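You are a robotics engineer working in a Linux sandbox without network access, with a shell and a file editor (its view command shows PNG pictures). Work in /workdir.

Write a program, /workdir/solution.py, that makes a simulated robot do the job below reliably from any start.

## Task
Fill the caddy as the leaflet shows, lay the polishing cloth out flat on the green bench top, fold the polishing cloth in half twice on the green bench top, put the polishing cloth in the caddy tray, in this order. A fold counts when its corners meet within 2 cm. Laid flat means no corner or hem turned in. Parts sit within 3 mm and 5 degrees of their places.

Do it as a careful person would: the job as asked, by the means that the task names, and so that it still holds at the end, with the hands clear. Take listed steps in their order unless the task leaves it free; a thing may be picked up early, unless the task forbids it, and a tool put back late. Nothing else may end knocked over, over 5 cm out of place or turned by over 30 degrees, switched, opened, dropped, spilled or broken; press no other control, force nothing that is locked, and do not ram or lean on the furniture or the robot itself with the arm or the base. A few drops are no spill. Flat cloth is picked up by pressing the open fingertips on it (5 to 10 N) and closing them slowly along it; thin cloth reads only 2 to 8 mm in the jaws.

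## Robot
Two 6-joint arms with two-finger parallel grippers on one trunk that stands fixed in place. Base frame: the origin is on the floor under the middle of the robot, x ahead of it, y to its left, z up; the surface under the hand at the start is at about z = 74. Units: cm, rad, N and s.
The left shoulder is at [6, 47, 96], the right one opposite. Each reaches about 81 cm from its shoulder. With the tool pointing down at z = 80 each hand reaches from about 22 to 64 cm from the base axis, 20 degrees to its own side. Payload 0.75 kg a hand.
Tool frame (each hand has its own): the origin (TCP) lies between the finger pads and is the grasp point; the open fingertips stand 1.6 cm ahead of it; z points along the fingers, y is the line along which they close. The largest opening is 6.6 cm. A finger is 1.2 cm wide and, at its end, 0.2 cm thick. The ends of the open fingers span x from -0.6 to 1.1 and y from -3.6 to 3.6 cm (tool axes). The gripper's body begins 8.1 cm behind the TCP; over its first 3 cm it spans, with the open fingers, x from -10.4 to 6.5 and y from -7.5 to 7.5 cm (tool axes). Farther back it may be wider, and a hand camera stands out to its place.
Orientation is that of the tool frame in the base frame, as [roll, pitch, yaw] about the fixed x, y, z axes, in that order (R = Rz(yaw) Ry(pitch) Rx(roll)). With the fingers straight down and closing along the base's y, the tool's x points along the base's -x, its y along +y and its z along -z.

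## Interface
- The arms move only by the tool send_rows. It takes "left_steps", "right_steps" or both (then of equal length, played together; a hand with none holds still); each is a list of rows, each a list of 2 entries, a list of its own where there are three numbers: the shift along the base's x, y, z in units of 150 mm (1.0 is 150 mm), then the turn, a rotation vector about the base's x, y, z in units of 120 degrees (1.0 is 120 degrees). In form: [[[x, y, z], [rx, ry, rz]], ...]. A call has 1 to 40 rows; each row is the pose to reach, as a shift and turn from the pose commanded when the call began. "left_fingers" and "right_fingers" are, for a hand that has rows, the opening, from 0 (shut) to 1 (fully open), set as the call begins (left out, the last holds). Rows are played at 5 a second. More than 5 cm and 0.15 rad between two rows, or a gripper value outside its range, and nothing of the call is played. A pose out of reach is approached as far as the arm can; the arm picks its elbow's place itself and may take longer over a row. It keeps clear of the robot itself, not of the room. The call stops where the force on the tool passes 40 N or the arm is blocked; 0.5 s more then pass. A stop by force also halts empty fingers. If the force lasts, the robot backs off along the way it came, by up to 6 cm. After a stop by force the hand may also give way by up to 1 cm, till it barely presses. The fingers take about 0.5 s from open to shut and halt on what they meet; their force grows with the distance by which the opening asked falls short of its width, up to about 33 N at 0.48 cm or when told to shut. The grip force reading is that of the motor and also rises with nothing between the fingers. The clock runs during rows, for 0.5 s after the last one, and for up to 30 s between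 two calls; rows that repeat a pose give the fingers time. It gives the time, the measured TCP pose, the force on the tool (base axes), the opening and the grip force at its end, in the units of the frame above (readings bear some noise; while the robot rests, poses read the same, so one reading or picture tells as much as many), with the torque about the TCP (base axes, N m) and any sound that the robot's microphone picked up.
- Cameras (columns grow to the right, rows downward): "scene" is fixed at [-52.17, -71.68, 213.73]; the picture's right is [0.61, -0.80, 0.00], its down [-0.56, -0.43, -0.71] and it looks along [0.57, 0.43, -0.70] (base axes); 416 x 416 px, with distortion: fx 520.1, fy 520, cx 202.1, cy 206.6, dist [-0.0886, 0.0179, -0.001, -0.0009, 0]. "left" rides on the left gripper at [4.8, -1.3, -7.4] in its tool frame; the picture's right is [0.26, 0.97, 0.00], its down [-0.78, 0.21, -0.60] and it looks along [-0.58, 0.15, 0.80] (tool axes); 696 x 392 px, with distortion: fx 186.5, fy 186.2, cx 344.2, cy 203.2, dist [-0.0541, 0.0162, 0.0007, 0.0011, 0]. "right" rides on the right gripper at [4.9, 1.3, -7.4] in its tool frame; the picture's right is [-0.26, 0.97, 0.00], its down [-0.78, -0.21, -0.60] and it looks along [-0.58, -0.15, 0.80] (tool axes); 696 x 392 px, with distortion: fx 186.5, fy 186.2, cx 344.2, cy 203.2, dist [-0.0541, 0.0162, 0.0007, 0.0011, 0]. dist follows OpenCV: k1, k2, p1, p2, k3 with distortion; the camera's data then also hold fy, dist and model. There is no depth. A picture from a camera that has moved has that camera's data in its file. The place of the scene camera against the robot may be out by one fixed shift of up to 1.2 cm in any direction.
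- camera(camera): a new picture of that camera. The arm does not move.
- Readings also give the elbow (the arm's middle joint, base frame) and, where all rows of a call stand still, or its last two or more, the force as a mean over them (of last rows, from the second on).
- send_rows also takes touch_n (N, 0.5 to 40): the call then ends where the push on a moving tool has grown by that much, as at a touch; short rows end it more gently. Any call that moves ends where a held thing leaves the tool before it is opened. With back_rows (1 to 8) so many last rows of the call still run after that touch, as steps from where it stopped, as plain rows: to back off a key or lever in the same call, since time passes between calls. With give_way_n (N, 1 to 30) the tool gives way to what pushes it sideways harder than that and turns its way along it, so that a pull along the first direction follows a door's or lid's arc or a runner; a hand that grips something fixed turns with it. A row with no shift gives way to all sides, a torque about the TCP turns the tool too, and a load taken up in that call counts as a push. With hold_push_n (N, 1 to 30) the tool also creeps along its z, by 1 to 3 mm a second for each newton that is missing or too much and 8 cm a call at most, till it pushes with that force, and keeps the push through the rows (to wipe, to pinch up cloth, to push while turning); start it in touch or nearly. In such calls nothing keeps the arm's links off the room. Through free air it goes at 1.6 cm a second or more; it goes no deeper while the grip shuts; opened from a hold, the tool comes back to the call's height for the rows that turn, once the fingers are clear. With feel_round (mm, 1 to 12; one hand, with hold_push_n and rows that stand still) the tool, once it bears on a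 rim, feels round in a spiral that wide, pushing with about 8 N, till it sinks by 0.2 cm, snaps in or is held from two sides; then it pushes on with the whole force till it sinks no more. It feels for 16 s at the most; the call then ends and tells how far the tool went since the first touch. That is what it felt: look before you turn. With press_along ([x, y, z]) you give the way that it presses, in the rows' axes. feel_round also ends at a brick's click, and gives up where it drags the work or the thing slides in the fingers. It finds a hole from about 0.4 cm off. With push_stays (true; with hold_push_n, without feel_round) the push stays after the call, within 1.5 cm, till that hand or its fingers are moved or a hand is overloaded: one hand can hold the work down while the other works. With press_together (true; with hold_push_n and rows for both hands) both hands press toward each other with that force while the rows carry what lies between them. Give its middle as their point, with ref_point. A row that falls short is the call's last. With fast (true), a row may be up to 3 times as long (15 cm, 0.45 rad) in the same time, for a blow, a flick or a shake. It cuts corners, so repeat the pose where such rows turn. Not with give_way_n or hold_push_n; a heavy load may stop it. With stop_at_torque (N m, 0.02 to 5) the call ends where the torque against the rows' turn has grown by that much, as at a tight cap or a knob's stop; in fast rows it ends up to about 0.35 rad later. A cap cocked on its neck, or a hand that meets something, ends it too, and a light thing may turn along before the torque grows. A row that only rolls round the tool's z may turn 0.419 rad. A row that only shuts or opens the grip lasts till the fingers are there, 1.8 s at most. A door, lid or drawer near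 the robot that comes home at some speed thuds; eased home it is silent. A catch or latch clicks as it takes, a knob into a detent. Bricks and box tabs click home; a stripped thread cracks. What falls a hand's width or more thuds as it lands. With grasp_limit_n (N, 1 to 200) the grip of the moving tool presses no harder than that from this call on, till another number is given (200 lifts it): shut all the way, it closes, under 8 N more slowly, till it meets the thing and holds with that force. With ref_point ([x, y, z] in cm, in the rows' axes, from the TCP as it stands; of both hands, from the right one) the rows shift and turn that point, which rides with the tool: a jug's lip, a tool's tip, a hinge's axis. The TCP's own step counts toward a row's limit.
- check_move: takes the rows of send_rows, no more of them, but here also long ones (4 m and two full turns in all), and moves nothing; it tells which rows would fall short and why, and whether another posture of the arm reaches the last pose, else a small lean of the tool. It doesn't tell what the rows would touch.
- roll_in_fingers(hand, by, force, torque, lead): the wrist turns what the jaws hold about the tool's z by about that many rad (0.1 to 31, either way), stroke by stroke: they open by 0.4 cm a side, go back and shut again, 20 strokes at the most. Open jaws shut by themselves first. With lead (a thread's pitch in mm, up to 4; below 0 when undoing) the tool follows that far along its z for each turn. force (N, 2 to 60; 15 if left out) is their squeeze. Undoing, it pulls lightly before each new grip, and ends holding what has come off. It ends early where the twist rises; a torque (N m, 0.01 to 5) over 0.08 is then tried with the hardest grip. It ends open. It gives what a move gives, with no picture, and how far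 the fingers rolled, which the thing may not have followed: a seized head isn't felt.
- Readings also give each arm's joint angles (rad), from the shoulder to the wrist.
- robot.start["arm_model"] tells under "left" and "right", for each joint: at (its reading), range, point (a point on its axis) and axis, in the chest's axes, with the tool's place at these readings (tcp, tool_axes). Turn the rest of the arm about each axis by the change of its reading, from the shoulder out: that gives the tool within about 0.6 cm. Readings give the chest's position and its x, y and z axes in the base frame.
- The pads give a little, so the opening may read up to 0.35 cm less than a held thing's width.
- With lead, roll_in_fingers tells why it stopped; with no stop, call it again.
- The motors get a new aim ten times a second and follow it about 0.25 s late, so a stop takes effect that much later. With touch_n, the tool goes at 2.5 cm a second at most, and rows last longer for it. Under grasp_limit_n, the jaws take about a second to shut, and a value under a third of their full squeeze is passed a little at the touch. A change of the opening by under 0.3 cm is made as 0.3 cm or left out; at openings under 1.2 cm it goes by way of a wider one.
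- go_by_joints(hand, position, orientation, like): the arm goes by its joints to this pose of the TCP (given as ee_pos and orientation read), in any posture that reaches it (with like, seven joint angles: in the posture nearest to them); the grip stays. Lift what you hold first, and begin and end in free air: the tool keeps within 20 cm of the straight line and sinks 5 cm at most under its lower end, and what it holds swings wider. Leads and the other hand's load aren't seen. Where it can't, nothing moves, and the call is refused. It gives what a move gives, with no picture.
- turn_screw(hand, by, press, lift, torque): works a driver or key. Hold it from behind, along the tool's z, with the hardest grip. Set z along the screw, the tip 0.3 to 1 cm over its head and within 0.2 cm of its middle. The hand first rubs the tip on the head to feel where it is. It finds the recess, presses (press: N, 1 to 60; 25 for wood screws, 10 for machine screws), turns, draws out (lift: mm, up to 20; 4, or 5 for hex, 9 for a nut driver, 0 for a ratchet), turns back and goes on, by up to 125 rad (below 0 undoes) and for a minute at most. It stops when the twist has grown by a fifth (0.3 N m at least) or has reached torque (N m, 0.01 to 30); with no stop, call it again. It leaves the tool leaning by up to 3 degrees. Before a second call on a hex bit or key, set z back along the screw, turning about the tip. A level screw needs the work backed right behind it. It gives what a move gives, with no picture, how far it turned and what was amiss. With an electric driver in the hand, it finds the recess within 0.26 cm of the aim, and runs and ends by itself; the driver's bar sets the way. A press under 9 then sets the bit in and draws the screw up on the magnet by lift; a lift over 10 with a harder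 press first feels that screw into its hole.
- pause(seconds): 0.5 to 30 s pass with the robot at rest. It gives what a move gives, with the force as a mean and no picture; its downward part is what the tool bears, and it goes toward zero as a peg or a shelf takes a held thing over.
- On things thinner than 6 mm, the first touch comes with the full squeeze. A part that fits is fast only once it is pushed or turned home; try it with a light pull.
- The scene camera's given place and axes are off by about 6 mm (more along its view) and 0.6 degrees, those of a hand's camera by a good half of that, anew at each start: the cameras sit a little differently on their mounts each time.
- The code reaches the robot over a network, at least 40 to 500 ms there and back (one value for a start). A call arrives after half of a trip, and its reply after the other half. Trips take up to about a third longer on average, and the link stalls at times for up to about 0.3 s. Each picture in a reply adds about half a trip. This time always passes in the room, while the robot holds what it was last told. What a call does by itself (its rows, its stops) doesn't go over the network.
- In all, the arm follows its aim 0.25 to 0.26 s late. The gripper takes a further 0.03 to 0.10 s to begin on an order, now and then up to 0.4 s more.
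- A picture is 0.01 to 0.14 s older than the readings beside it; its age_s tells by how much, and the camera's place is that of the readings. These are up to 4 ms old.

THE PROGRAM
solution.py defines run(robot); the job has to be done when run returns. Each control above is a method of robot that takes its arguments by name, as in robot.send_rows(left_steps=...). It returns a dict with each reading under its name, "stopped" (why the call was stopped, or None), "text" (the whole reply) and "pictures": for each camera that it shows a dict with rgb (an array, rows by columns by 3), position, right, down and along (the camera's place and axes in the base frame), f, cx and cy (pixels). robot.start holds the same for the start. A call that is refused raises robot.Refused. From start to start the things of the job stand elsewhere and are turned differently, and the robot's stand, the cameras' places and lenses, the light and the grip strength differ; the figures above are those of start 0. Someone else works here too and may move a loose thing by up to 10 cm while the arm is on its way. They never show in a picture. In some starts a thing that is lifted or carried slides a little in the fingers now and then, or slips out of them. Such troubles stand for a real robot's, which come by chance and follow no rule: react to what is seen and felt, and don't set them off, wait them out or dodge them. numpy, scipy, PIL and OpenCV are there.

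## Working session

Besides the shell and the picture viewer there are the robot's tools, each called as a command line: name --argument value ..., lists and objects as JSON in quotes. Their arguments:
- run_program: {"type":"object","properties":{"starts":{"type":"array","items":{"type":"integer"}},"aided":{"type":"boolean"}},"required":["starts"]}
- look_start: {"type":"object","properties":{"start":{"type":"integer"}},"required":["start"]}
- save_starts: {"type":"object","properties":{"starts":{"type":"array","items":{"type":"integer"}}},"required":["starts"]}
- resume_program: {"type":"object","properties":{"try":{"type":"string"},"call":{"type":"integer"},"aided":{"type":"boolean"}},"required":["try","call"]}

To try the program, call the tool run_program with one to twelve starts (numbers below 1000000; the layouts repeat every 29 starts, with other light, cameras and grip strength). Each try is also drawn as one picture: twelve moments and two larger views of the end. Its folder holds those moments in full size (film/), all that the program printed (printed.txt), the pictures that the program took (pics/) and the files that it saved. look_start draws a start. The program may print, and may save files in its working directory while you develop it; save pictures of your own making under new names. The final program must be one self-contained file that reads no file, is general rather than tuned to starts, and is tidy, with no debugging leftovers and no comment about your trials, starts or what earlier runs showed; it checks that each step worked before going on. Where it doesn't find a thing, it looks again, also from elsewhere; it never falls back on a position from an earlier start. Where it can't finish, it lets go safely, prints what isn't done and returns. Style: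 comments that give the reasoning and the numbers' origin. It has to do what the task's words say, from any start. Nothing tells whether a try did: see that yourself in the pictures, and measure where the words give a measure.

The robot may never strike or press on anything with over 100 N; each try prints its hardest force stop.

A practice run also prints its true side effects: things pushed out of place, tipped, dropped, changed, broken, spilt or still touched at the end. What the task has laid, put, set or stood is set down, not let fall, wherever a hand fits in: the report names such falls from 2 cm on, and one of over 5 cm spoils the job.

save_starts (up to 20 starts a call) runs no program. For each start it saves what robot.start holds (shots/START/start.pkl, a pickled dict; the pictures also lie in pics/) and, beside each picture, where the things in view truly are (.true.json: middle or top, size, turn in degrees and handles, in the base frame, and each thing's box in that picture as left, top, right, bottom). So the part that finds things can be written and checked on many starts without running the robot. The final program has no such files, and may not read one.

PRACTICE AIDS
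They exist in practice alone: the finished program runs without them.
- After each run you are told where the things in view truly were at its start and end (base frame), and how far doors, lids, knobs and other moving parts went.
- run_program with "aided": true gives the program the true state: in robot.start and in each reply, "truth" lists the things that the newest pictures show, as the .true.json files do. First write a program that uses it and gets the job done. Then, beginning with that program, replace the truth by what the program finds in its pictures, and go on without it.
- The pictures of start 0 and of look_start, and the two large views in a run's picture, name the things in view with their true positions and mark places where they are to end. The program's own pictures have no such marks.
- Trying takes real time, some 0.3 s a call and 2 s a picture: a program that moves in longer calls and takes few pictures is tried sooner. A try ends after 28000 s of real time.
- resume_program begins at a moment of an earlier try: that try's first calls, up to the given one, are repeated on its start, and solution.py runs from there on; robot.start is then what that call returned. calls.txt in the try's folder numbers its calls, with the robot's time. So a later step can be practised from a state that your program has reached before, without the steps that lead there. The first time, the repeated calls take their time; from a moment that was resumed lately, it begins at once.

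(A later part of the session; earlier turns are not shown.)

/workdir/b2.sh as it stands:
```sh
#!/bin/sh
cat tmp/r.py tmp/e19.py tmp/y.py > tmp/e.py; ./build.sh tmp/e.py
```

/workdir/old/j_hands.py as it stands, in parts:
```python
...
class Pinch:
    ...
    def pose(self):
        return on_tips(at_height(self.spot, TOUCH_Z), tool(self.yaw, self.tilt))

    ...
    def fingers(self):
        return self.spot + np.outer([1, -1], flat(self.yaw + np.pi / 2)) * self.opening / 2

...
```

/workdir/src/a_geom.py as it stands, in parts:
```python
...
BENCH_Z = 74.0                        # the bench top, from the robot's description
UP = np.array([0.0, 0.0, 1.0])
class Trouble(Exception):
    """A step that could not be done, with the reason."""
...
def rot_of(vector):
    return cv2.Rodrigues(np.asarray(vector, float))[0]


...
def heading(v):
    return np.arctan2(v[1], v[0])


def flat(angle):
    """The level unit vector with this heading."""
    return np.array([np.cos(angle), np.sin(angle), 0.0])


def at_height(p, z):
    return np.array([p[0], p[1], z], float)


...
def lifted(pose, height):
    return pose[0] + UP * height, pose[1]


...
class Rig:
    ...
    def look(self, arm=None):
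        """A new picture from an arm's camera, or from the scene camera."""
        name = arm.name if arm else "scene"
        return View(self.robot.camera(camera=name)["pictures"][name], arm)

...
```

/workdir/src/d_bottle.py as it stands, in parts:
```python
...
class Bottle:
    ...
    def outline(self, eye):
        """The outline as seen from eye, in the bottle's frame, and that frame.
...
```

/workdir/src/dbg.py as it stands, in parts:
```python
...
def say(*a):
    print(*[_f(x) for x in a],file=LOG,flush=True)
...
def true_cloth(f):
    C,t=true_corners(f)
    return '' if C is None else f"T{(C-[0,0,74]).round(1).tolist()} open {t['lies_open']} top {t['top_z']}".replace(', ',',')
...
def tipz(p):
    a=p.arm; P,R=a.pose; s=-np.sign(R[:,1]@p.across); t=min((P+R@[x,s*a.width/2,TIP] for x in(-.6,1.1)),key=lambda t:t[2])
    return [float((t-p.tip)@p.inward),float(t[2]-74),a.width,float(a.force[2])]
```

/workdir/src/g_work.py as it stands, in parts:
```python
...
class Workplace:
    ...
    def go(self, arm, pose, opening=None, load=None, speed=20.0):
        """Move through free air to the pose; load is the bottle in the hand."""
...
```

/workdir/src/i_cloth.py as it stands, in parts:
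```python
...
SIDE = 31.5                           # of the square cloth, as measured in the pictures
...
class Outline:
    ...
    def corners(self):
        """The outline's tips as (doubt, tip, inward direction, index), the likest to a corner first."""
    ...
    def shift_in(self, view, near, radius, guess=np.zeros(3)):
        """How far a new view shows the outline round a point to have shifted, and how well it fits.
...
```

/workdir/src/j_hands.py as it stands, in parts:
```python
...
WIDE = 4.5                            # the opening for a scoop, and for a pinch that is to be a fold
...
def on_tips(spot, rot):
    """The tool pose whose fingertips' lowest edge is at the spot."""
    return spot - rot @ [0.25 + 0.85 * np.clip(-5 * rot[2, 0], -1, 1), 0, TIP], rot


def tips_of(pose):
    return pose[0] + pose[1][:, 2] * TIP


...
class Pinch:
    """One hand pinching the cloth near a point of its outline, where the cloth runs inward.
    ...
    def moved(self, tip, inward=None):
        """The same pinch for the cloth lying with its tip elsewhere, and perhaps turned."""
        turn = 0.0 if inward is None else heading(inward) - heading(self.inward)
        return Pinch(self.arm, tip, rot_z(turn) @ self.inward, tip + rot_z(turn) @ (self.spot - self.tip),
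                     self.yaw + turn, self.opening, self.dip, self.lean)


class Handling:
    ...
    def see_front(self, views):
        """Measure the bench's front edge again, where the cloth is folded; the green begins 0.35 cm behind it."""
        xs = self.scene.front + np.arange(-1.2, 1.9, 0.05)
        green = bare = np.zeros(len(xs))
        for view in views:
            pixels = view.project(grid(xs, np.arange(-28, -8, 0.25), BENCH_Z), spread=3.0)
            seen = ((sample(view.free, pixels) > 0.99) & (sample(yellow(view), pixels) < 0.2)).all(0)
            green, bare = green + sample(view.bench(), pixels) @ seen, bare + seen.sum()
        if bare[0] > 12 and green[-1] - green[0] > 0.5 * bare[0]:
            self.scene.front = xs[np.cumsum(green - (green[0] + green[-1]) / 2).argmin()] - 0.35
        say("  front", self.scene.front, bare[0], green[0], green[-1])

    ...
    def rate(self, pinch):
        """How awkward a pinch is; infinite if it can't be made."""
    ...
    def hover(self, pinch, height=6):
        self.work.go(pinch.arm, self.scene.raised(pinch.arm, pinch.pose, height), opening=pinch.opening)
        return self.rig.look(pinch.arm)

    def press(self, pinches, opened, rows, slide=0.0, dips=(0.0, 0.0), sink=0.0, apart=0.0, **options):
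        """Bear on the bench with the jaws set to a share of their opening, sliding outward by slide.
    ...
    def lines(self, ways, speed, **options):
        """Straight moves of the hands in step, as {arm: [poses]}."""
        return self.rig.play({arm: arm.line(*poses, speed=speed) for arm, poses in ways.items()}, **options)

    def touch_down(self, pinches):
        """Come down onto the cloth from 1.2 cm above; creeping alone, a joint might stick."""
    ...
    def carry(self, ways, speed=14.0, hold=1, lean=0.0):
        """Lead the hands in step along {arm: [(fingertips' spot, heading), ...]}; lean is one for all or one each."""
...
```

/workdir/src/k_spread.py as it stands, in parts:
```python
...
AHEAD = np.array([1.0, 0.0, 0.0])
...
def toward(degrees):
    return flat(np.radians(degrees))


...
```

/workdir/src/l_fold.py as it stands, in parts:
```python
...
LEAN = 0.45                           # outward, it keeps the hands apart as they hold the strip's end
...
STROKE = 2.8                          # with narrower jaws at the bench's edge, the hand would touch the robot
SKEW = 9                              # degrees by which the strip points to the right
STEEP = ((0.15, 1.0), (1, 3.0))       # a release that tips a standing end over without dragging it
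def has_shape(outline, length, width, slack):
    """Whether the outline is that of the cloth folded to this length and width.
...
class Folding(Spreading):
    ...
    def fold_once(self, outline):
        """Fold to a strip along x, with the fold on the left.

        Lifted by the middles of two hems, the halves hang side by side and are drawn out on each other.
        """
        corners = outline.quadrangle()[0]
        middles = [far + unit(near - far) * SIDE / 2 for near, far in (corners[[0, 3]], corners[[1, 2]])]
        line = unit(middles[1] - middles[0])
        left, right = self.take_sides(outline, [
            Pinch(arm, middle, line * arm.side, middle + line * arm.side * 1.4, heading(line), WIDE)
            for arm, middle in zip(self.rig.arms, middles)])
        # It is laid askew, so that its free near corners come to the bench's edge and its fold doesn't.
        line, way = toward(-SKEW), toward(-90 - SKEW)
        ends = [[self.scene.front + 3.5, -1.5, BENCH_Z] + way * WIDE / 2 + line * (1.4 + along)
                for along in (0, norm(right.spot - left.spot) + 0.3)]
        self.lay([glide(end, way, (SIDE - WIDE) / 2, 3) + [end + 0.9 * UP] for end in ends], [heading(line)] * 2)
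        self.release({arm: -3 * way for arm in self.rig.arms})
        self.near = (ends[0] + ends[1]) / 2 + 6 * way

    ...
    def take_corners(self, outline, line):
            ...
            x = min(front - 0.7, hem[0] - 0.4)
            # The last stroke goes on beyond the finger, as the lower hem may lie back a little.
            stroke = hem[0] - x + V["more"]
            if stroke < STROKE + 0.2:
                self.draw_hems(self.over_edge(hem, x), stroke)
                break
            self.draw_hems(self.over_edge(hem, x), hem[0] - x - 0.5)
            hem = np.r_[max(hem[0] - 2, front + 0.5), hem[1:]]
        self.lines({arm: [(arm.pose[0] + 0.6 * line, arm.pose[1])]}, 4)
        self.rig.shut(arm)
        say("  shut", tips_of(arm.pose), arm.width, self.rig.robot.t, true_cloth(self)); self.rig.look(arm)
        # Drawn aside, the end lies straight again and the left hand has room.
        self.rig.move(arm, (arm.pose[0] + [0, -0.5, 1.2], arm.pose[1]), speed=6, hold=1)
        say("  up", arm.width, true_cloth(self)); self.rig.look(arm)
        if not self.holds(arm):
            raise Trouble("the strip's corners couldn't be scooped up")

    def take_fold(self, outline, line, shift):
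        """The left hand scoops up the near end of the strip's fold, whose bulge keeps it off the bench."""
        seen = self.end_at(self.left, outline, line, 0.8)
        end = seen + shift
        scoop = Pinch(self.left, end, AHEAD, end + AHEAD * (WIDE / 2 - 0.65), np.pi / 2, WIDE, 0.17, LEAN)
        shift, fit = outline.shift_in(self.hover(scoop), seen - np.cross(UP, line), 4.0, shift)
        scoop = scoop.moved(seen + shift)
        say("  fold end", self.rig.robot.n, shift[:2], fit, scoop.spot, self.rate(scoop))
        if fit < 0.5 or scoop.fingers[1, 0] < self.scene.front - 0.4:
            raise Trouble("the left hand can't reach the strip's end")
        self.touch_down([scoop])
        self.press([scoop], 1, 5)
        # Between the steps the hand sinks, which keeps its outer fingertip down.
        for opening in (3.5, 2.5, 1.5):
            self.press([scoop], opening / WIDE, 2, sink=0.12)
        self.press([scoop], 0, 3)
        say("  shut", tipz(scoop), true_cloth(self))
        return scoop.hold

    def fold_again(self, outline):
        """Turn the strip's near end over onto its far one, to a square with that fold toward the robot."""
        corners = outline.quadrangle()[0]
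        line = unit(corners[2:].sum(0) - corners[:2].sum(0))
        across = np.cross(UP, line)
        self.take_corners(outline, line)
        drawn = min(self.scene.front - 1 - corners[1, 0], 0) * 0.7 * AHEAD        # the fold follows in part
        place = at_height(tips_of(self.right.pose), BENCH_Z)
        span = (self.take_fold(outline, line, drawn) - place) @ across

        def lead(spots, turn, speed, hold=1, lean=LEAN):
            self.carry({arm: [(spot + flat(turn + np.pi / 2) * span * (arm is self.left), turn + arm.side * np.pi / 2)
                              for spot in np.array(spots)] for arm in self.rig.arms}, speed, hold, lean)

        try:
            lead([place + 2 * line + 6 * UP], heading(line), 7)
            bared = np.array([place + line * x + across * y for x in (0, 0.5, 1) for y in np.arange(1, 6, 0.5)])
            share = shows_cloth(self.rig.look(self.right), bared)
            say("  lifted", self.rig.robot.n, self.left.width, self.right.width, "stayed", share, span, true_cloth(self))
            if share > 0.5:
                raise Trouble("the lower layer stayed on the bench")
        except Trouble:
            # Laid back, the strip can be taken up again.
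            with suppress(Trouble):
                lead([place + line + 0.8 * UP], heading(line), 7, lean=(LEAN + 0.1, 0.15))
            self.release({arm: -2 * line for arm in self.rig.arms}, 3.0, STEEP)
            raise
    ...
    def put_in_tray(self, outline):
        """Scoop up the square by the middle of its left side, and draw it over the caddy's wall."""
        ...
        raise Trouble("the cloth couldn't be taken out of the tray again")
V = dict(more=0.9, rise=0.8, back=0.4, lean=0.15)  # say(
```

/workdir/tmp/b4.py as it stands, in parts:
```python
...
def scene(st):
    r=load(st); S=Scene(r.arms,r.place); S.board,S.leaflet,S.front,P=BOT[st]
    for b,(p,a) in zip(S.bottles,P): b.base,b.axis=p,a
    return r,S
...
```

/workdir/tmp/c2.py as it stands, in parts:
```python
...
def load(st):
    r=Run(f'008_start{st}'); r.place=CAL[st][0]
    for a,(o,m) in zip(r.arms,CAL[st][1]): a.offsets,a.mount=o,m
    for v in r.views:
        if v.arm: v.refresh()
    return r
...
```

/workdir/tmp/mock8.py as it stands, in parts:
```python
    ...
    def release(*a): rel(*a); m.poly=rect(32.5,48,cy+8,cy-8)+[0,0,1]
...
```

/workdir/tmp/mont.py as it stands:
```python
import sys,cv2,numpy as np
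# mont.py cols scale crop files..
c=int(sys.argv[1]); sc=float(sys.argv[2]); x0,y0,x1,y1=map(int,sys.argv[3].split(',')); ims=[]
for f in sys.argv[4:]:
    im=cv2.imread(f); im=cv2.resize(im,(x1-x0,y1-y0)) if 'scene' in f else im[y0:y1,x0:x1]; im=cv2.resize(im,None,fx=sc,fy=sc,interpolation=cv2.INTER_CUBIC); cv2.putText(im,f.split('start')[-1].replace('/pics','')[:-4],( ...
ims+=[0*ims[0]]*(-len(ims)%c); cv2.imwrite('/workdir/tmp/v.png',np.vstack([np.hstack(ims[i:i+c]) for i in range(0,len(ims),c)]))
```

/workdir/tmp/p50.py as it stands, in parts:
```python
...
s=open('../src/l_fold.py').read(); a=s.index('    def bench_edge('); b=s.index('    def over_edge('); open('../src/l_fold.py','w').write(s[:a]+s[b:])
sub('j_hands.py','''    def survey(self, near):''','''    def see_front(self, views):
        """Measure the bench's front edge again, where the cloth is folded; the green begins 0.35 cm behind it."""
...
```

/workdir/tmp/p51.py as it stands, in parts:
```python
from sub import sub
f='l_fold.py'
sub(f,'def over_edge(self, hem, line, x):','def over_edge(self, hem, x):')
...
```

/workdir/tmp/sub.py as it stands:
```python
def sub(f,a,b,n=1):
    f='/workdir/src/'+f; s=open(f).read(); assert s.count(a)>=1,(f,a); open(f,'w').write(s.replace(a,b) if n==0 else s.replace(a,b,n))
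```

View /workdir/runs/051_start482/film.png

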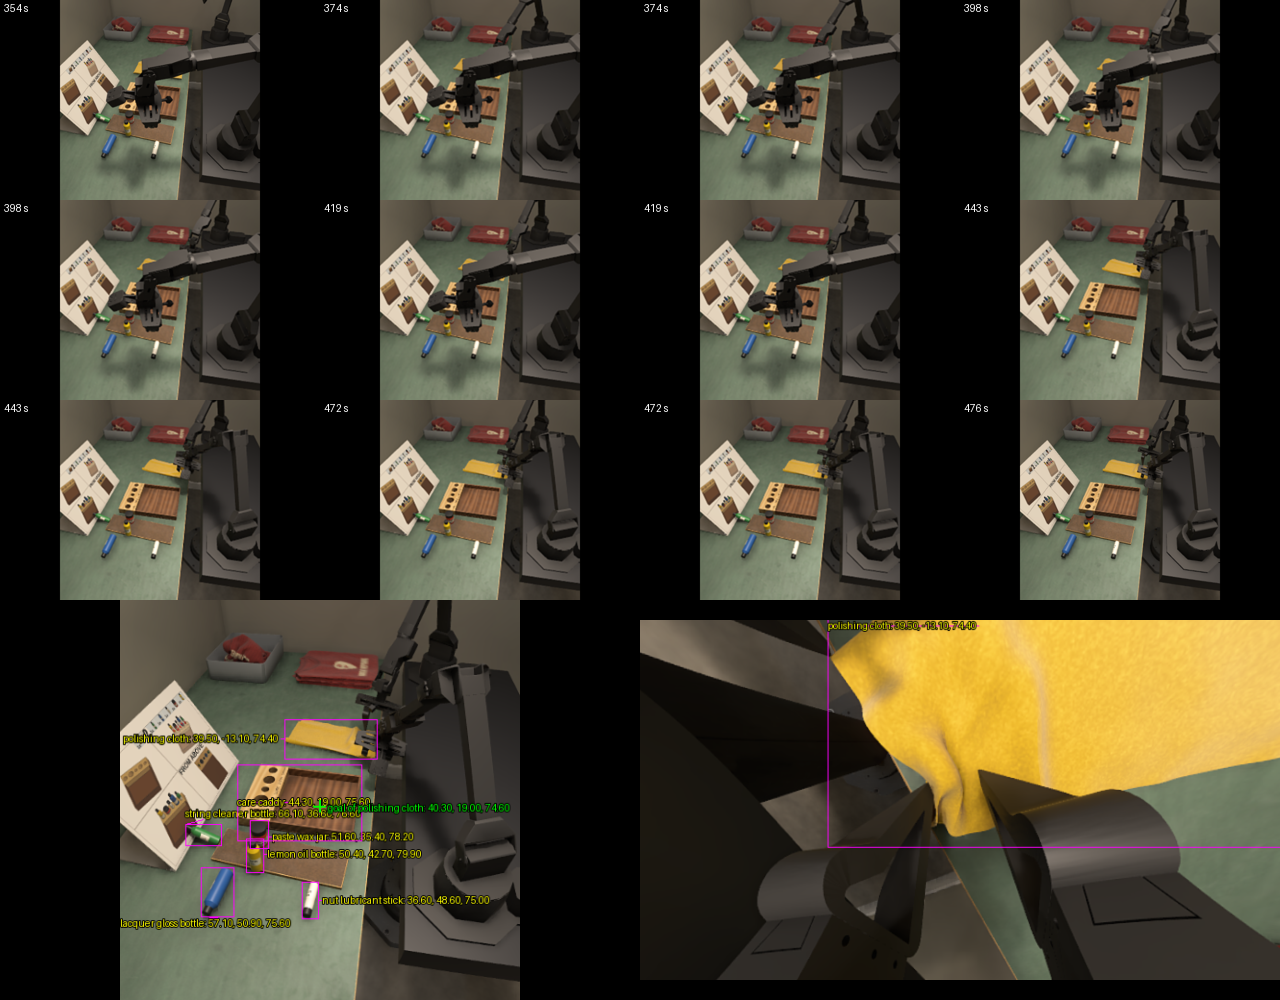

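```bash
cd /workdir; python3 tmp/mont.py 2 0.9 0,0,696,392 runs/051*/pics/{219,234,236,240,242}_right.png runs/051*/pics/245_left.png; grep -n "stop\|short" runs/051*/printed.txt | cut -c1-250 | head; sed -n 1,76p src/dbg.py
```

```text
1:EXC re stopped: stopped in row 10 (left hand): the force on the tool passed its limit at 47 N (the readings are from after the stop) (hand on the robot's body); the commanded pose is now the measured one
import pickle, time
RANGE=[[-3.05433,3.05433],[-1.81514,1.22173],[0,0],[0.03491,3.10669],[-3.05433,3.05433],[-1.8326,2.19911],[-3.05433,3.05433]]
MODEL={'left':{'point':[0,[6,47,0]],'range':RANGE},'right':{'point':[0,[6,-47,0]],'range':RANGE}}
class Spy:
    """development only: logs every call"""
    def __init__(s,robot): s._r=robot; s.start=dict(robot.start); s.start.setdefault('arm_model',MODEL); s.start.setdefault('chest position',[0,0,96]); s.Refused=robot.Refused; s.log=[]; s.last=robot.start; s.t=0; s.n=0
    def __getattr__(s,name):
        f=getattr(s._r,name)
        def call(**k):
            r=f(**k); s.last=r; s.t=r.get('time_s',s.t)
            d={a:b for a,b in r.items() if a!='pictures'}; d.update(call=name,args=k,n=len(s.log)+1)
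            if name=='camera': d['pic']={a:b for a,b in r['pictures'][k['camera']].items() if a!='rgb'}
            s.log.append(d); s.n=len(s.log); return r
        return call
    def truth(s,name):
        for d in s.log[::-1]+[s.start]:
            for t in d.get('truth') or []:
                if name in t['name']: return t
    def save(s): pickle.dump(s.log,open('log.pkl','wb'))
LOG=open('log.txt','w')
def _f(x): return np.round(x,2).tolist() if isinstance(x,(np.ndarray,float,np.floating)) else [_f(y) for y in x] if isinstance(x,(list,tuple)) else x
def say(*a):
    print(*[_f(x) for x in a],file=LOG,flush=True)
def run(robot):
    spy=Spy(robot)
    try: main(spy)
    except Exception:
        import traceback; say(traceback.format_exc()); print('EXC',traceback.format_exc()[-200:])
    finally: spy.save()
KEY=dict(oil='oil',wax='wax',lube='lubricant',gloss='gloss',string='cleaner')
def true_of(f,b):
    """estimated middle less the true one, both in the caddy's frame"""
    r=f.rig.robot; t=r.truth(KEY[b.name]); c=r.truth('care caddy')
    if not t or not c: return ''
    o,R=caddy_pose(f.scene.caddy); true=(np.array(t['centre'])-[*c['centre'][:2],74])@rot_z(np.radians(c['yaw']+90))
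    return f"err {np.round((b.at(b.height/2)-o)@R-true,2).tolist()} tilt {t['tilt']}/{np.degrees(np.arccos(b.axis[2])):.1f}"

class Abort(Exception): pass
NTROUBLE=[0,3]
def abort_check():
    NTROUBLE[0]+=1
    if NTROUBLE[0]>=NTROUBLE[1]: raise Abort('too many troubles')
def true_corners(f):
    r=f.rig.robot; t=r.truth('polishing'); c=r.truth('care caddy')
    if not t or not c: return None,None
    if 'frame' not in r.__dict__: r.frame=(f.scene.caddy.copy(),np.array([*c['centre'][:2],74]),rot_z(np.radians(c['yaw']+90)))
    return in_caddy(r.frame[0],(np.array(t['own_corners'])-r.frame[1])@r.frame[2]),t
def true_cloth(f):
    C,t=true_corners(f)
    return '' if C is None else f"T{(C-[0,0,74]).round(1).tolist()} open {t['lies_open']} top {t['top_z']}".replace(', ',',')
def true_tip(f,p):
    C,t=true_corners(f)
    if C is None: return ''
    i=norm((C-p)[:,:2]).argmin(); return f"c{i} {(p-C[i])[:2].round(1).tolist()}"
def dump(f,O,tag):
    """top view of a survey"""
    half,sc=25,6; m=np.array([45,f.edge-17]); n=2*half*sc; a=half-np.arange(n)/sc
    cells=grid(m[0]+a,m[1]+a,74.1); im=np.zeros((n,n,3),np.float32)
    for v in O.views[::-1]:
        u=v.project(cells); k=sample(v.free,u)>.99; im[k]=sample(v.rgb,u)[k]
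    px=lambda p:(int((m[1]+half-p[1])*sc),int((m[0]+half-p[0])*sc))
    for p,h in zip(O.points[::3],O.hidden[::3]): cv2.circle(im,px(p),0,(255,0,0) if h else (0,0,255))
    for d,t,i,_ in O.corners()[:5]: cv2.putText(im,f'{d:.1f}',px(t-1.5*i),0,.4,(0,0,0))
    C=true_corners(f)[0]
    for k,c in enumerate([] if C is None else C): cv2.circle(im,px(c),3+k,(255,0,255) if c[2]<74.4 else (255,255,255))
    cv2.putText(im,f'{START} {f.rig.robot.n} {tag}',(2,12),0,.45,(255,255,255))
    cv2.imwrite(f'top_{f.rig.robot.n:04d}.png',np.clip(im,0,255).astype(np.uint8)[...,::-1])
import os
START=int(os.getcwd().split('start')[-1].split('_')[0]) if 'start' in os.getcwd() else 0
def true_near(f,arm):
    C,t=true_corners(f)
    if C is None: return ''
    p,R=arm.pose; i=norm(C-p).argmin(); return f"c{i} in tool {((C[i]-p)@R).round(1).tolist()}"
def tipz(p):
    a=p.arm; P,R=a.pose; s=-np.sign(R[:,1]@p.across); t=min((P+R@[x,s*a.width/2,TIP] for x in(-.6,1.1)),key=lambda t:t[2])
    return [float((t-p.tip)@p.inward),float(t[2]-74),a.width,float(a.force[2])]
```

View /workdir/tmp/v.png

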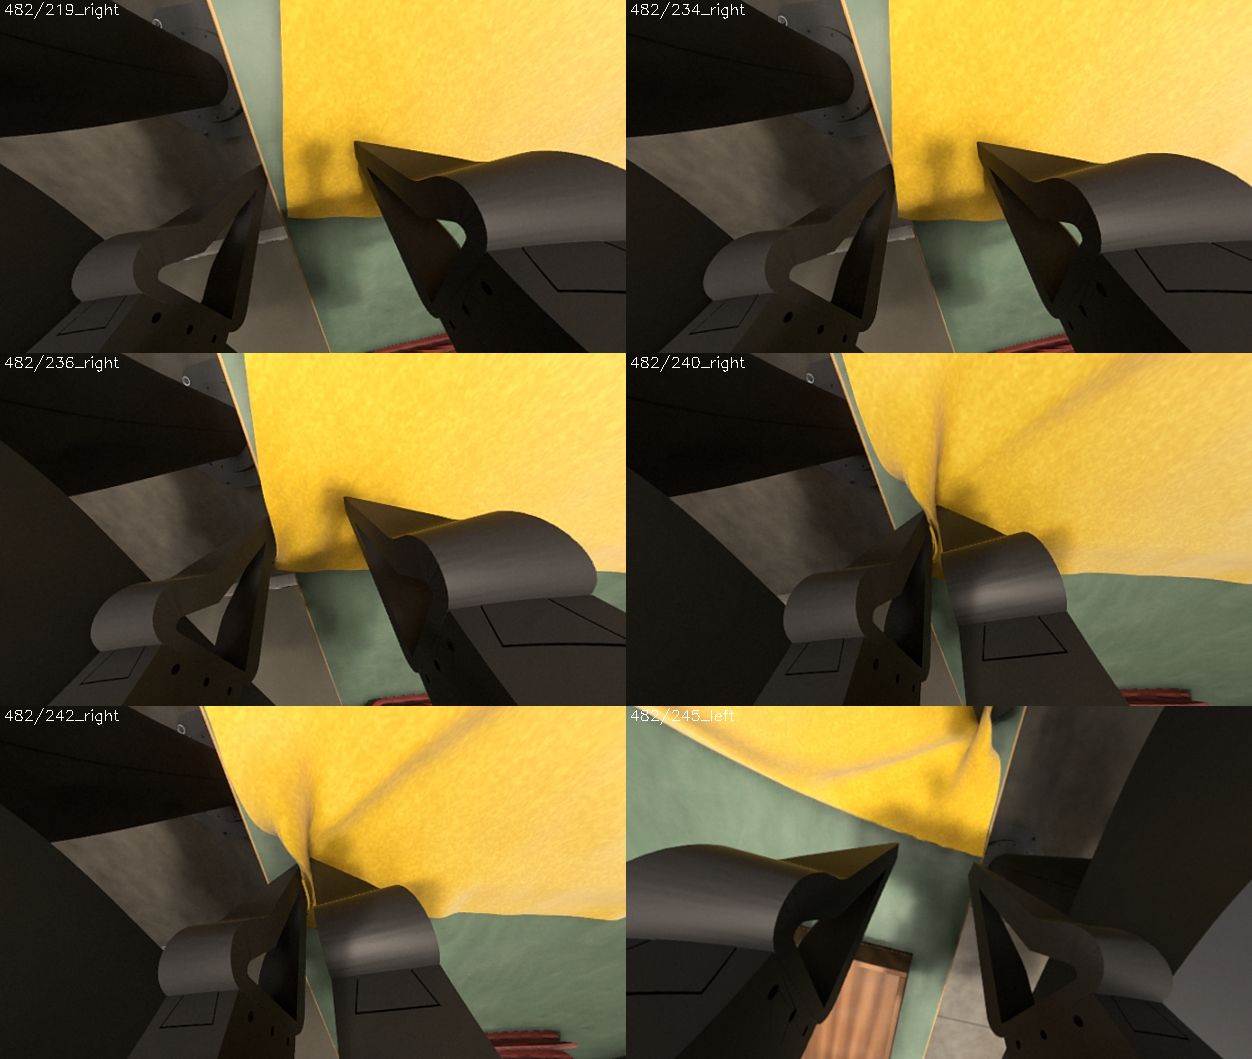

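```bash
cd /workdir; cat > tmp/st.py <<'E'
import pickle,sys,glob,numpy as np
L=pickle.load(open(glob.glob(f'runs/{sys.argv[1]}*')[0]+'/log.pkl','rb'))
a,b=int(sys.argv[2]),int(sys.argv[3]); h=sys.argv[4]
for d in L[a-1:b]:
    if d['call']=='camera': print(d['n'],'camera'); continue
    print(d['n'],round(d['time_s'],1),d[h+'_ee_pos'],np.round(d[h+'_orientation'],2).tolist(),d[h+'_force'],d[h+'_gripper_width'],d[h+'_grip_force'],'|',(d.get('stopped') or '')[:170])
E
python3 tmp/st.py 051 54 71 left; python3 tmp/st.py 051 55 55 right; grep -n "def hand_balls" -A22 src/*.py | cut -d- -f3- | head -40
```

```text
54 camera
55 443.3 [28.61, -2.15, 82.02] [-2.96, -0.42, -1.66] [-1.8, 3.8, 2.8] 4.44 0.0 | 
56 camera
57 445.4 [26.73, -4.08, 77.56] [-2.95, -0.46, -1.68] [-1.9, 6.2, 3.4] 4.44 0.0 | 
58 446.4 [26.81, -4.48, 77.85] [-2.94, -0.47, -1.67] [0.7, -1.2, -4.3] 4.44 0.0 | 
59 447.5 [26.48, -4.06, 77.46] [-2.95, -0.46, -1.67] [3.0, -8.2, -4.6] 4.44 0.0 | 
60 449.1 [26.55, -4.21, 76.19] [-2.95, -0.46, -1.67] [-2.8, 5.7, 3.7] 4.44 0.1 | 
61 450.8 [26.71, -4.6, 75.9] [-2.93, -0.48, -1.69] [-3.6, 7.8, 10.8] 4.48 0.1 | 
62 456.6 [26.49, -4.67, 75.88] [-2.92, -0.47, -1.71] [-3.5, 7.8, 10.8] 4.0 10.8 | 
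63 458.1 [26.22, -4.76, 75.94] [-2.92, -0.47, -1.73] [-5.1, 7.2, 7.1] 3.37 18.1 | 
64 459.5 [26.21, -4.77, 75.94] [-2.92, -0.47, -1.73] [-5.4, 10.8, 11.7] 3.37 18.7 | 
65 460.8 [26.21, -4.77, 75.95] [-2.92, -0.47, -1.73] [-4.1, 8.5, 9.0] 3.37 18.5 | 
66 463.4 [25.8, -4.75, 76.22] [-2.93, -0.38, -1.79] [4.8, -1.5, 2.2] 2.66 19.7 | stopped in row 10 (left hand): the force on the tool passed its limit at 47 N (the readings are from after the stop) (hand on the robot's body); the commanded pose is now
67 465.4 [26.3, -4.49, 76.25] [-2.9, -0.48, -1.7] [-8.1, 18.2, 23.7] 3.59 19.0 | stopped in row 7 (left hand): the force on the tool passed its limit at 48 N (the readings are from after the stop) (hand on the robot's body); the commanded pose is now 
68 471.5 [26.29, -4.45, 76.24] [-2.92, -0.48, -1.68] [2.9, 0.5, 1.9] 3.55 12.1 | 
69 473.4 [26.29, -4.44, 76.24] [-2.92, -0.48, -1.68] [2.8, 0.4, 1.1] 3.55 12.5 | 
70 474.4 [26.32, -4.38, 76.28] [-2.92, -0.49, -1.68] [12.7, -20.6, -18.9] 3.59 12.5 | 
71 475.5 [26.43, -4.06, 76.39] [-2.92, -0.48, -1.66] [-1.9, 6.7, 2.7] 3.89 3.4 | stopped in row 2 (left hand): the force on the tool passed its limit at 40 N (the readings are from after the stop) (hand on the robot's body); the commanded pose is now 
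55 443.3 [28.07, -14.82, 76.35] [3.1, -0.08, 1.63] [2.8, 4.0, -4.1] 0.37 19.9 | 
src/e_scene.py:9:def hand_balls(opening):
    """The hand as balls in tool axes: rows of x, y, z and radius."""
    balls = []
    for z in (TIP, 0.8, 0.0, -1.0, -2.2, -3.5, -5.0, -6.5):        # the fingers' wedges
        back = TIP - z
        xs = np.linspace(-0.6 - 0.195 * back, min(0.9 + 0.3 * back, 2.9), 3)
        balls += [(x, side * (opening / 2 + y), z, 0.0) for x in xs for side in (1, -1)
                  for y in (0.0, min(0.25 + 0.37 * back, 2.6))]
    # Within the spans that the robot's description gives, the body is a cross: the fingers' rail,
    # and a bar from the motor's housing to the camera. Behind it is the wrist.
    balls += [(x, y, -8.7, 1.0) for x in np.linspace(-9.8, 5.9, 9) for y in np.linspace(-6.9, 6.9, 8)
              if abs(x) < 4 or abs(y) < 3]
    balls += [(x, y, z, 1.0) for x, half in ((-10.2, 3), (-3, 6.9), (3, 6.9)) for y in np.linspace(-half, half, 4)
              for z in (-11, -13.5)]
    balls += [(5.8, y, -7.0, 1.2) for y in (-3.0, -1.0, 1.0, 3.0)]
    return np.array(balls + [(0, 0, z, 4.5) for z in (-13, -17, -21)])


class Scene:
    """Where the caddy, the board, the leaflet and the bottles are, and how to keep clear of them."""

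    def __init__(self, arms, caddy):
        self.arms, self.caddy = arms, caddy
```

View /workdir/runs/051_start482/film/11_476s.png

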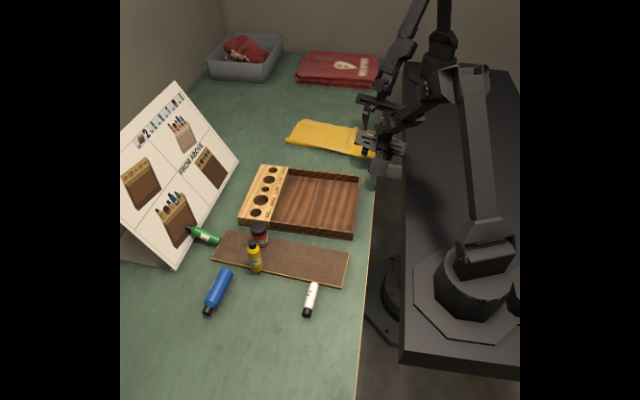

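```bash
cd /workdir
grep -n "def let_go" -A22 src/k_spread.py; grep -n "def lay(" -A22 src/k_spread.py; cat tmp/e19.py tmp/r.py | head -60; cat tmp/mock8.py
```

```text
285:    def let_go(self):
286-        """After a mishap: lower what is still held onto the bench, open the jaws and rise."""
287-        holders = [arm for arm in self.rig.arms if self.holds(arm)]
288-        # One hand is enough to lower the cloth, and two might pull against each other.
289-        for arm in sorted(self.rig.arms, key=lambda arm: arm in holders[-1:]):
290-            if arm in holders[-1:] and tips_of(arm.pose)[2] > BENCH_Z + 4:
291-                # It is lifted clear of the caddy and the bench's edge, and let down on free bench.
292-                self.near = self.spot(42, 16 - 3 * arm.side, 3)
293-                spots = [at_height(0.7 * tips_of(arm.pose) + 0.3 * HANG, 118), at_height(self.near, 118), self.near]
294-                with suppress(Trouble):
295-                    self.carry({arm: [(spot, arm.bearing(spot)) for spot in spots]}, 16)
296-            self.rig.jaws(arm, 4.0)
297-            if arm.pose[0][2] < ABOVE_ALL:
298-                self.rig.swing(arm, self.scene.raised(arm, arm.pose, ABOVE_ALL - arm.pose[0][2]), speed=12)
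299-            self.work.park(arm)
300-LIMIT = [1e9]  # say(
145:    def lay(self, ways, yaws, lean=0.0, above=3.0):
146-        """Lift the cloth till it hangs clear above the start of both hands' ways, and lead it along them."""
147-        self.bring_both([way[0] + above * UP for way in ways], yaws, lean=lean)
148-        self.rig.look()  # say(
149-        self.carry({arm: [(spot, yaw) for spot in way] for arm, way, yaw in zip(self.rig.arms, ways, yaws)}, 11, lean=lean)
150-        say("  laid", true_cloth(self))
151-
152-    def lay_triangle(self, span):
153-        """Stretch the diagonal and lay the two halves on each other; the left hand keeps hold."""
154-        yaws, steps = (-np.pi / 2, np.pi / 2), (0.25, 0.5, 0.75, 1)
155-        self.bring_both([self.spot(44, 1.5 + across, 35) for across in (0, span)], yaws, steps, steps)
156-        ways = [glide(self.spot(30, 1.5 + across, 0), AHEAD, 24, 3) for across in (0, span)]
157-        self.carry({arm: [(spot, yaw) for spot in (way[0] + 4 * UP, *way)]
158-                    for arm, way, yaw in zip(self.rig.arms, ways, yaws)}, 12, lean=0.35)
159-        self.release({self.right: 3 * toward(-90)})
160-        return self.spot(50, 1.5 + span / 2, 0)
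161-
162-    def take_apex(self, near):
163-        """The right hand pinches the triangle's top layer, which may end 7 cm short of the lower one."""
164-        pinch = None
165-        for depth in (0, 9, 6.5):
166-            if pinch:
167-                self.undo(pinch)
CAL=[[([-0.00255, -0.00234, 0.00928, -0.03808, 0.01309, 0.04958], [-0.08832, 0.22305, -0.02794, -0.00614, -0.00121, -0.00085]), ([0.01649, -0.00275, -0.00483, -0.01813, -0.0139, 0.0219], [0.21473, 0.11439, 0.1387, 0.00138, 0.00067, 0.0002])], [44.1882, 19.6898, 0.0124]]
def main(robot):
    w,F=resumed(robot,CAL,19); seat(w); F.near=F.spot(43,15,0)
    try: experiment(w,F)
    except Abort: pass
def seat(w):
    for b in w.scene.bottles: b.base,b.axis,b.seated=w.scene.hole(b),UP,True
RUN=int(os.path.basename(os.getcwd())[:3]) if os.path.basename(os.getcwd())[:3].isdigit() else int(os.environ.get('RUN',19))
def resumed(robot,cal,cy):
    robot.start['pictures']={c:robot.camera(camera=c)['pictures'][c] for c in('left','right')}
    w=Workplace(robot)
    for a,(o,m) in zip(w.rig.arms,cal[0]): a.offsets,a.mount=np.array(o),np.array(m); a.goal=a.pose
    w.scene=Scene(w.rig.arms,np.array(cal[1])); w.scene.front=24.8
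    robot.frame=(w.scene.caddy.copy(),np.array([44.3,cy,74]),np.eye(3))
    return w,Folding(w)
def grab(F,p,steps=1,scoop=0.0,dip=0.0):
    """pinch with options; returns the spot where the jaws ended"""
    a=p.arm; pose=on_tips(p.spot,rot_of(np.cross(p.across,UP)*dip)@p.pose[1]); pose=lifted(pose,dip*p.opening/2-(.1 if dip else 0))
    F.lines({a:[lifted(pose,1.2)]},9,hold=1); F.rig.settle(a,lifted(pose,1.2),.25,2); F.lines({a:[lifted(pose,-.15)]},4,hold=1,free=False)
    F.press([p],1,5); say('  pressed',tips_of(a.pose)-p.spot,a.force[2])
    for k in range(steps):
        F.press([p],1-(k+1)/steps,3,slide=-scoop*p.opening/2/steps); say('   step',a.width,a.grip,tips_of(a.pose)-p.spot,F.rig.robot.t)
    say('  shut',true_cloth(F)); F.lines({a:[lifted(a.pose,2.5)]},6,hold=1); say('  up',a.width,a.grip,true_cloth(F))
from mock import *
import mock, dev
src=open('/workdir/tmp/mock5.py').read(); exec(src[src.index('class M2'):src.index('for cy in map')])
for cy in map(int,[a for a in sys.argv[1:] if a[0]!='-']):
    print('=====',cy); m,w,F=setup(cy); e=F.edge; dev.V['pat']=1
    w.caddy_in=lambda *a:(*caddy_pose(w.scene.caddy),50)
    if ALL: stage('fold1'); m.poly=rect(28.5,60,e,e-31.5); O=F.look('f'); F.fold_once(O)
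    y=-2.5; fe=F.far_end; dh=F.draw_hems
    def skew(x,y,deg,l=31.5): u,v=toward(-deg),toward(-90-deg); S=np.array([x,y,74.1]); return np.array([S,S+15.3*v,S+15.3*v+l*u,S+l*u])
    def draw(sc,st): dh(sc,st); m.poly=m.poly-[.7*(min(st,2.8)-.7),0,0]
    F.draw_hems=draw
    for x,dy,deg,sh in((28.3,0,9,1),(29.6,0.7,12,0),(27.8,-1,6,0))[:2+ALL]:
        def far_end(*b):
            m.poly=skew(36,y+dy-.5,deg,15.5); return fe(*b)
        F.far_end=far_end; dev.shows_cloth=lambda *a:sh
        stage('fold2'); m.poly=skew(x,-1.5+dy,deg); O=F.look('1'); print(has_shape(O,SIDE,SIDE/2,0))
        try: F.fold_again(O)
        except Trouble as t: print('TROUBLE',t); F.let_go()
    rel=F.release
    def release(*a): rel(*a); m.poly=rect(32.5,48,cy+8,cy-8)+[0,0,1]
    F.release=release
    for x,dy in((33,1),(36,-1.5)):
        stage('tray'); m.poly=rect(x,x+15.5,y+dy,y+dy-15.5); O=F.look('2')
        try: F.put_in_tray(O)
        except Trouble as t: print('TROUBLE',t); F.let_go()
    lg=F.let_go
    def let_go(): lg(); m.poly=rect(35,50,e-8,e-20)
    F.let_go=let_go
    for P in(m.poly,rect(33,48,cy-3,cy-19)):
        stage('clear'); m.poly=P; F.clear_tray()
    stage('end')
```

```bash
cd /workdir/tmp; cat > p60.py <<'E'
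from sub import sub
f='l_fold.py'
sub(f,"SKEW = 9                              # degrees by which the strip points to the right","SKEW = 16                             # degrees by which the strip points to the right")
sub(f,"ends = [[self.scene.front + 3.5, -1.5, BENCH_Z]","ends = [[self.scene.front + 4.4, -1.0, BENCH_Z]")
sub(f,"""        self.lines({arm: [(arm.pose[0] + 0.6 * line, arm.pose[1])]}, 4)
""","""        # Over the bench, the hand leans again: the inner fingertip would drag the top layer along.
        leaning = rot_of(np.cross(AHEAD, UP) * V["redip"]) @ arm.goal[1]
        self.lines({arm: [on_tips(at_height(tips_of(arm.pose) + V["on"] * AHEAD, BENCH_Z + V["rise"]), leaning)]}, 4, hold=2)
        say("  on", tips_of(arm.pose), true_cloth(self)); self.rig.look(arm)
""")
sub(f,"""        shift, fit = outline.shift_in(self.hover(scoop), seen - np.cross(UP, line), 4.0, shift)
        scoop = scoop.moved(seen + shift)
        say("  fold end", self.rig.robot.n, shift[:2], fit, scoop.spot, self.rate(scoop))
        if fit < 0.5 or scoop.fingers[1, 0] < self.scene.front - 0.4:
            raise Trouble("the left hand can't reach the strip's end")
""","""        view = self.hover(scoop)
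        self.see_front([view])
        shift, fit = outline.shift_in(view, seen - np.cross(UP, line), 4.0, shift)
        end = seen + shift
        say("  fold end", self.rig.robot.n, shift[:2], fit, end)
        if fit < 0.5 or end[0] < self.scene.front - 0.7:
            raise Trouble("the left hand can't reach the strip's end")
        # Its outer fingertip has to stand on the bench, if need be on the cloth: beside it, it would catch.
        scoop = scoop.moved(end + AHEAD * max(self.scene.front + 1.1 - end[0], 0))
""")
sub(f,"""            self.press([scoop], opening / WIDE, 2, sink=0.12)
        self.press([scoop], 0, 3)
        say("  shut", tipz(scoop), true_cloth(self))
""","""            self.press([scoop], opening / WIDE, 2, sink=0.12)
            if self.left.width > opening + 0.45 and self.left.grip > 8:
                raise Trouble("the left hand's fingertip has caught")
        self.press([scoop], 0, 3)
        say("  shut", tipz(scoop), true_cloth(self)); self.rig.look(self.left)
""")
sub(f,"""        drawn = min(self.scene.front - 1 - corners[1, 0], 0) * 0.7 * AHEAD        # the fold follows in part
        place = at_height(tips_of(self.right.pose), BENCH_Z)
        span = (self.take_fold(outline, line, drawn) - place) @ across

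        def lead(spots, turn, speed, hold=1, lean=LEAN):
            self.carry({arm: [(spot + flat(turn + np.pi / 2) * span * (arm is self.left), turn + arm.side * np.pi / 2)
                              for spot in np.array(spots)] for arm in self.rig.arms}, speed, hold, lean)

        try:
            lead([place + 2 * line + 6 * UP], heading(line), 7)
""","""        drawn = min(self.scene.front - 2.9 - corners[1, 0], 0) * AHEAD            # the whole strip has followed
        place = at_height(tips_of(self.right.pose), BENCH_Z)
        holders = {self.right: 0.0}

        def lead(spots, turn, speed, hold=1, lean=LEAN):
            self.carry({arm: [(spot + flat(turn + np.pi / 2) * aside, turn + arm.side * np.pi / 2) for spot in np.array(spots)]
                        for arm, aside in holders.items()}, speed, hold, lean)

        try:
            holders = {self.left: (self.take_fold(outline, line, drawn) - place) @ across, **holders}
            lead([place + 2 * line + 6 * UP], heading(line), 7)
""")
sub(f,'"stayed", share, span,','"stayed", share, holders[self.left],')
sub(f,"""            with suppress(Trouble):
                lead([place + line + 0.8 * UP], heading(line), 7, lean=(LEAN + 0.1, 0.15))
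            self.release({arm: -2 * line for arm in self.rig.arms}, 3.0, STEEP)
""","""            if self.left in holders:
                with suppress(Trouble):
                    lead([place + 1.5 * line + 0.8 * UP], heading(line), 7, lean=(LEAN + 0.1, 0.15))
            else:
                self.release({self.left: -0.3 * AHEAD}, WIDE + 0.5)
            self.release({arm: -line for arm in holders}, 3.0, STEEP)
""")
sub(f,'V = dict(more=0.9, rise=0.8, back=0.4, lean=0.15)','V = dict(more=0.9, rise=0.8, back=0.4, lean=0.15, redip=0.12, on=1.1)')
sub('j_hands.py',"np.arange(-28, -8, 0.25)","np.arange(-28, 2, 0.25)")
E
python3 p60.py; sed -i 's/((28.3,0,9,1),(29.6,0.7,12,0),(27.8,-1,6,0))/((29.2,0.5,16,1),(29.9,1.2,18,0),(28.5,-1,13,0))/' mock8.py
cat > y.py <<'E'
def drag(w,F,spot,way,d):
    a=w.right; p=Pinch(a,spot,-way,spot-2*way,heading(way)+np.pi/2,4.,.1); w.go(a,lifted(p.pose,4),opening=4); F.touch_down([p]); F.press([p],1,3)
    for k in range(2): F.press([p],1,4,slide=d/2)
    F.lines({a:[lifted(a.pose,6)]},8); say('drag',true_cloth(F))
def experiment(w,F):
    say(true_cloth(F)); drag(w,F,np.array([57,-13,74.]),toward(-100),8.6); drag(w,F,np.array([33,-12.5,74.]),toward(170),2.6)
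    F.near=F.spot(41,15,0); O=F.look('fold1')
    F.fold_again(O); O=F.look('fold2'); say(has_shape(O,SIDE/2,SIDE/2,0)); F.put_in_tray(O)
E
cd ..; ./b2.sh; cd tmp; python3 mock8.py 14 -f 2>&1 | cut -c1-220 | tail -50
```

```text
  MOCK gap right 0.7 [ 27.76 -12.12  76.38]
  MOCK gap right 0.9 [ 27.76 -12.29  76.78]
  MOCK hands 1.1 [28.89 -1.75 77.36]
  MOCK hands 1.1 [28.89 -1.75 76.19]
  MOCK hands 1.1 [28.89 -1.75 76.01]
  MOCK hands 1.1 [28.89 -1.75 75.97]
  MOCK hands 1.1 [28.89 -1.75 75.89]
  MOCK hands 1.1 [28.89 -1.75 75.81]
  MOCK hands 1.2 [28.89 -1.75 75.77]
  MOCK hands 1.3 [ 27.69 -12.6   77.53]
  MOCK straight right 1.5 [ 28.8  -13.33  79.82] [0.98 0.32 2.22 0.   0.15 2.64]
  MOCK gap left 0.7 [31.97 -2.07 76.16]
  MOCK hands 1.7 [ 29.34 -13.06  76.38]
  MOCK gap left 0.7 [31.97 -2.07 76.16]
  MOCK hands 1.7 [31.97 -2.07 76.16]
  MOCK hands 1.7 [ 29.34 -13.06  76.38]
  MOCK hands 1.6 [ 28.41 -12.74  81.79]
TROUBLE the lower layer stayed on the bench
  MOCK hands 1.7 [31.01 -1.8  83.16]
  MOCK hands 1.8 [31.05 -1.87 84.28]
-- fold2 73
True
  MOCK gap right 0.5 [ 27.14 -11.66  76.56]
  MOCK gap right 0.1 [ 27.14 -11.66  75.75]
  MOCK gap right 0.1 [ 27.14 -11.66  75.21]
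  MOCK gap right 0.1 [ 27.14 -11.66  75.21]
  MOCK gap right 0.2 [ 27.09 -11.63  75.45]
  MOCK gap right 0.7 [ 27.76 -11.36  76.38]
  MOCK gap right 0.7 [ 27.76 -11.36  76.38]
  MOCK gap right 0.7 [ 27.76 -11.36  76.38]
  MOCK gap right 0.9 [ 27.76 -11.52  76.78]
  MOCK hands 1.3 [29.45 -0.79 77.36]
  MOCK hands 1.2 [29.45 -0.79 77.09]
  MOCK hands 1.3 [29.45 -0.79 76.01]
  MOCK hands 1.3 [29.45 -0.79 75.93]
  MOCK hands 1.3 [29.45 -0.79 75.85]
  MOCK hands 1.3 [29.45 -0.79 75.81]
  MOCK hands 1.3 [29.45 -0.79 75.77]
  MOCK hands 1.4 [ 27.7  -11.83  77.53]
  MOCK hands 0.2 [ 41.26 -16.65  80.62]
  MOCK hands 0.2 [ 42.49 -17.08  79.41]
  MOCK hands 0.7 [47.83 -6.83 76.06]
  MOCK hands 0.7 [ 44.74 -17.83  76.28]
  MOCK hands 1.0 [ 45.09 -17.95  76.98]
  MOCK gap left 0.7 [49.57 -6.4  78.75]
-- tray 134
-- tray 186
-- clear 230
-- clear 264
-- end 297
```

```bash
cd /workdir/tmp; python3 mock8.py 14 -f 2>&1 | cut -c1-160 | grep -v "gap right" | head -42; sed -n 1,200p mock.py | grep -n "hands" 
```

```text
===== 14
-- fold2 4
True
  MOCK hands 1.1 [28.89 -1.75 77.36]
  MOCK hands 1.1 [28.89 -1.75 76.19]
  MOCK hands 1.1 [28.89 -1.75 76.01]
  MOCK hands 1.1 [28.89 -1.75 75.97]
  MOCK hands 1.1 [28.89 -1.75 75.89]
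  MOCK hands 1.1 [28.89 -1.75 75.81]
  MOCK hands 1.2 [28.89 -1.75 75.77]
  MOCK hands 1.3 [ 27.69 -12.6   77.53]
  MOCK straight right 1.5 [ 28.8  -13.33  79.82] [0.98 0.32 2.22 0.   0.15 2.64]
  MOCK gap left 0.7 [31.97 -2.07 76.16]
  MOCK hands 1.7 [ 29.34 -13.06  76.38]
  MOCK gap left 0.7 [31.97 -2.07 76.16]
  MOCK hands 1.7 [31.97 -2.07 76.16]
  MOCK hands 1.7 [ 29.34 -13.06  76.38]
  MOCK hands 1.6 [ 28.41 -12.74  81.79]
TROUBLE the lower layer stayed on the bench
  MOCK hands 1.7 [31.01 -1.8  83.16]
  MOCK hands 1.8 [31.05 -1.87 84.28]
-- fold2 73
True
  MOCK hands 1.3 [29.45 -0.79 77.36]
  MOCK hands 1.2 [29.45 -0.79 77.09]
  MOCK hands 1.3 [29.45 -0.79 76.01]
  MOCK hands 1.3 [29.45 -0.79 75.93]
  MOCK hands 1.3 [29.45 -0.79 75.85]
  MOCK hands 1.3 [29.45 -0.79 75.81]
  MOCK hands 1.3 [29.45 -0.79 75.77]
  MOCK hands 1.4 [ 27.7  -11.83  77.53]
  MOCK hands 0.2 [ 41.26 -16.65  80.62]
  MOCK hands 0.2 [ 42.49 -17.08  79.41]
  MOCK hands 0.7 [47.83 -6.83 76.06]
  MOCK hands 0.7 [ 44.74 -17.83  76.28]
  MOCK hands 1.0 [ 45.09 -17.95  76.98]
  MOCK gap left 0.7 [49.57 -6.4  78.75]
-- tray 134
-- tray 186
-- clear 230
-- clear 264
-- end 297
41:            if g<2: warn('hands',g,a.pose[0])
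```

```bash
cd /workdir; sed -i 's/back=0.4, lean=0.15/back=0.4, lean=0.3/' src/l_fold.py; ./b2.sh; cd tmp; python3 mock8.py 14 -f 2>&1 | cut -c1-160 | grep -v "gap right" | tail -12
```

```text
  MOCK hands 1.3 [29.45 -0.79 75.77]
  MOCK hands 1.4 [ 27.7  -11.83  77.53]
  MOCK hands 1.3 [ 41.08 -16.8   80.57]
  MOCK hands 1.3 [ 42.29 -17.22  79.38]
  MOCK gap left 0.9 [47.79 -6.78 76.02]
  MOCK gap left 0.9 [47.79 -6.78 76.02]
  MOCK gap left 0.6 [49.75 -6.39 78.9 ]
-- tray 135
-- tray 187
-- clear 230
-- clear 264
-- end 297
```

resume_program --try "034_start482" --call 149 --aided true

```text
start 482: the program ran to its end; ended at 546 s after 104 calls; force stops 0; side effects: none; picture: runs/052_start482/film.png
truly, at the start (base frame, cm): lemon oil bottle middle [50.4, 42.7, 79.9], turned 168.0 degrees; paste wax jar middle [51.6, 35.4, 78.2], turned -148.0 degrees; nut lubricant stick middle [36.6, 48.6, 75.0], turned -3.0 degrees; lacquer gloss bottle middle [57.1, 50.9, 75.6], turned 176.0 degrees; string cleaner bottle middle [66.1, 36.6, 76.6], turned 118.0 degrees; polishing cloth middle [43.0, -33.9, 76.1], its own corners [[38.2, -29.5, 74.1], [34.2, -37.4, 74.4], [49.4, -34.6, 74.1], [48.4, -23.7, 74.1]], 21% lying open; green bench top top [64.8, -1.5, 74.0], turned 90.0 degrees; caddy tray top [40.3, 19.0, 74.6], turned -90.0 degrees; care caddy middle [44.3, 19.0, 75.6], turned -90.0 degrees; brown work board middle [45.9, 38.4, 74.6], turned -94.0 degrees; caddy leaflet middle [78.0, 25.5, 87.3], turned -92.0 degrees
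truly, at the end (base frame, cm): lemon oil bottle middle [50.4, 42.7, 79.9], turned 168.0 degrees; paste wax jar middle [51.6, 35.4, 78.2], turned -148.0 degrees; nut lubricant stick middle [36.6, 48.6, 75.0], turned -3.0 degrees; lacquer gloss bottle middle [57.1, 50.9, 75.6], turned 176.0 degrees; string cleaner bottle middle [66.1, 36.6, 76.6], turned 118.0 degrees; polishing cloth middle [37.6, 19.8, 75.4], its own corners [[44.5, 12.0, 74.7], [43.7, 14.7, 76.9], [45.4, 13.6, 76.9], [42.1, 11.2, 74.9]], 24% lying open; green bench top top [64.8, -1.5, 74.0], turned 90.0 degrees; caddy tray top [40.3, 19.0, 74.6], turned -90.0 degrees; folded red t-shirt middle [46.2, -64.4, 76.9], turned -89.0 degrees; folded red t-shirt middle [47.9, -63.9, 74.9], turned -91.0 degrees; brown work board middle [45.9, 38.4, 74.6], turned -94.0 degrees; care caddy middle [44.3, 19.0, 75.6], turned -90.0 degrees
```

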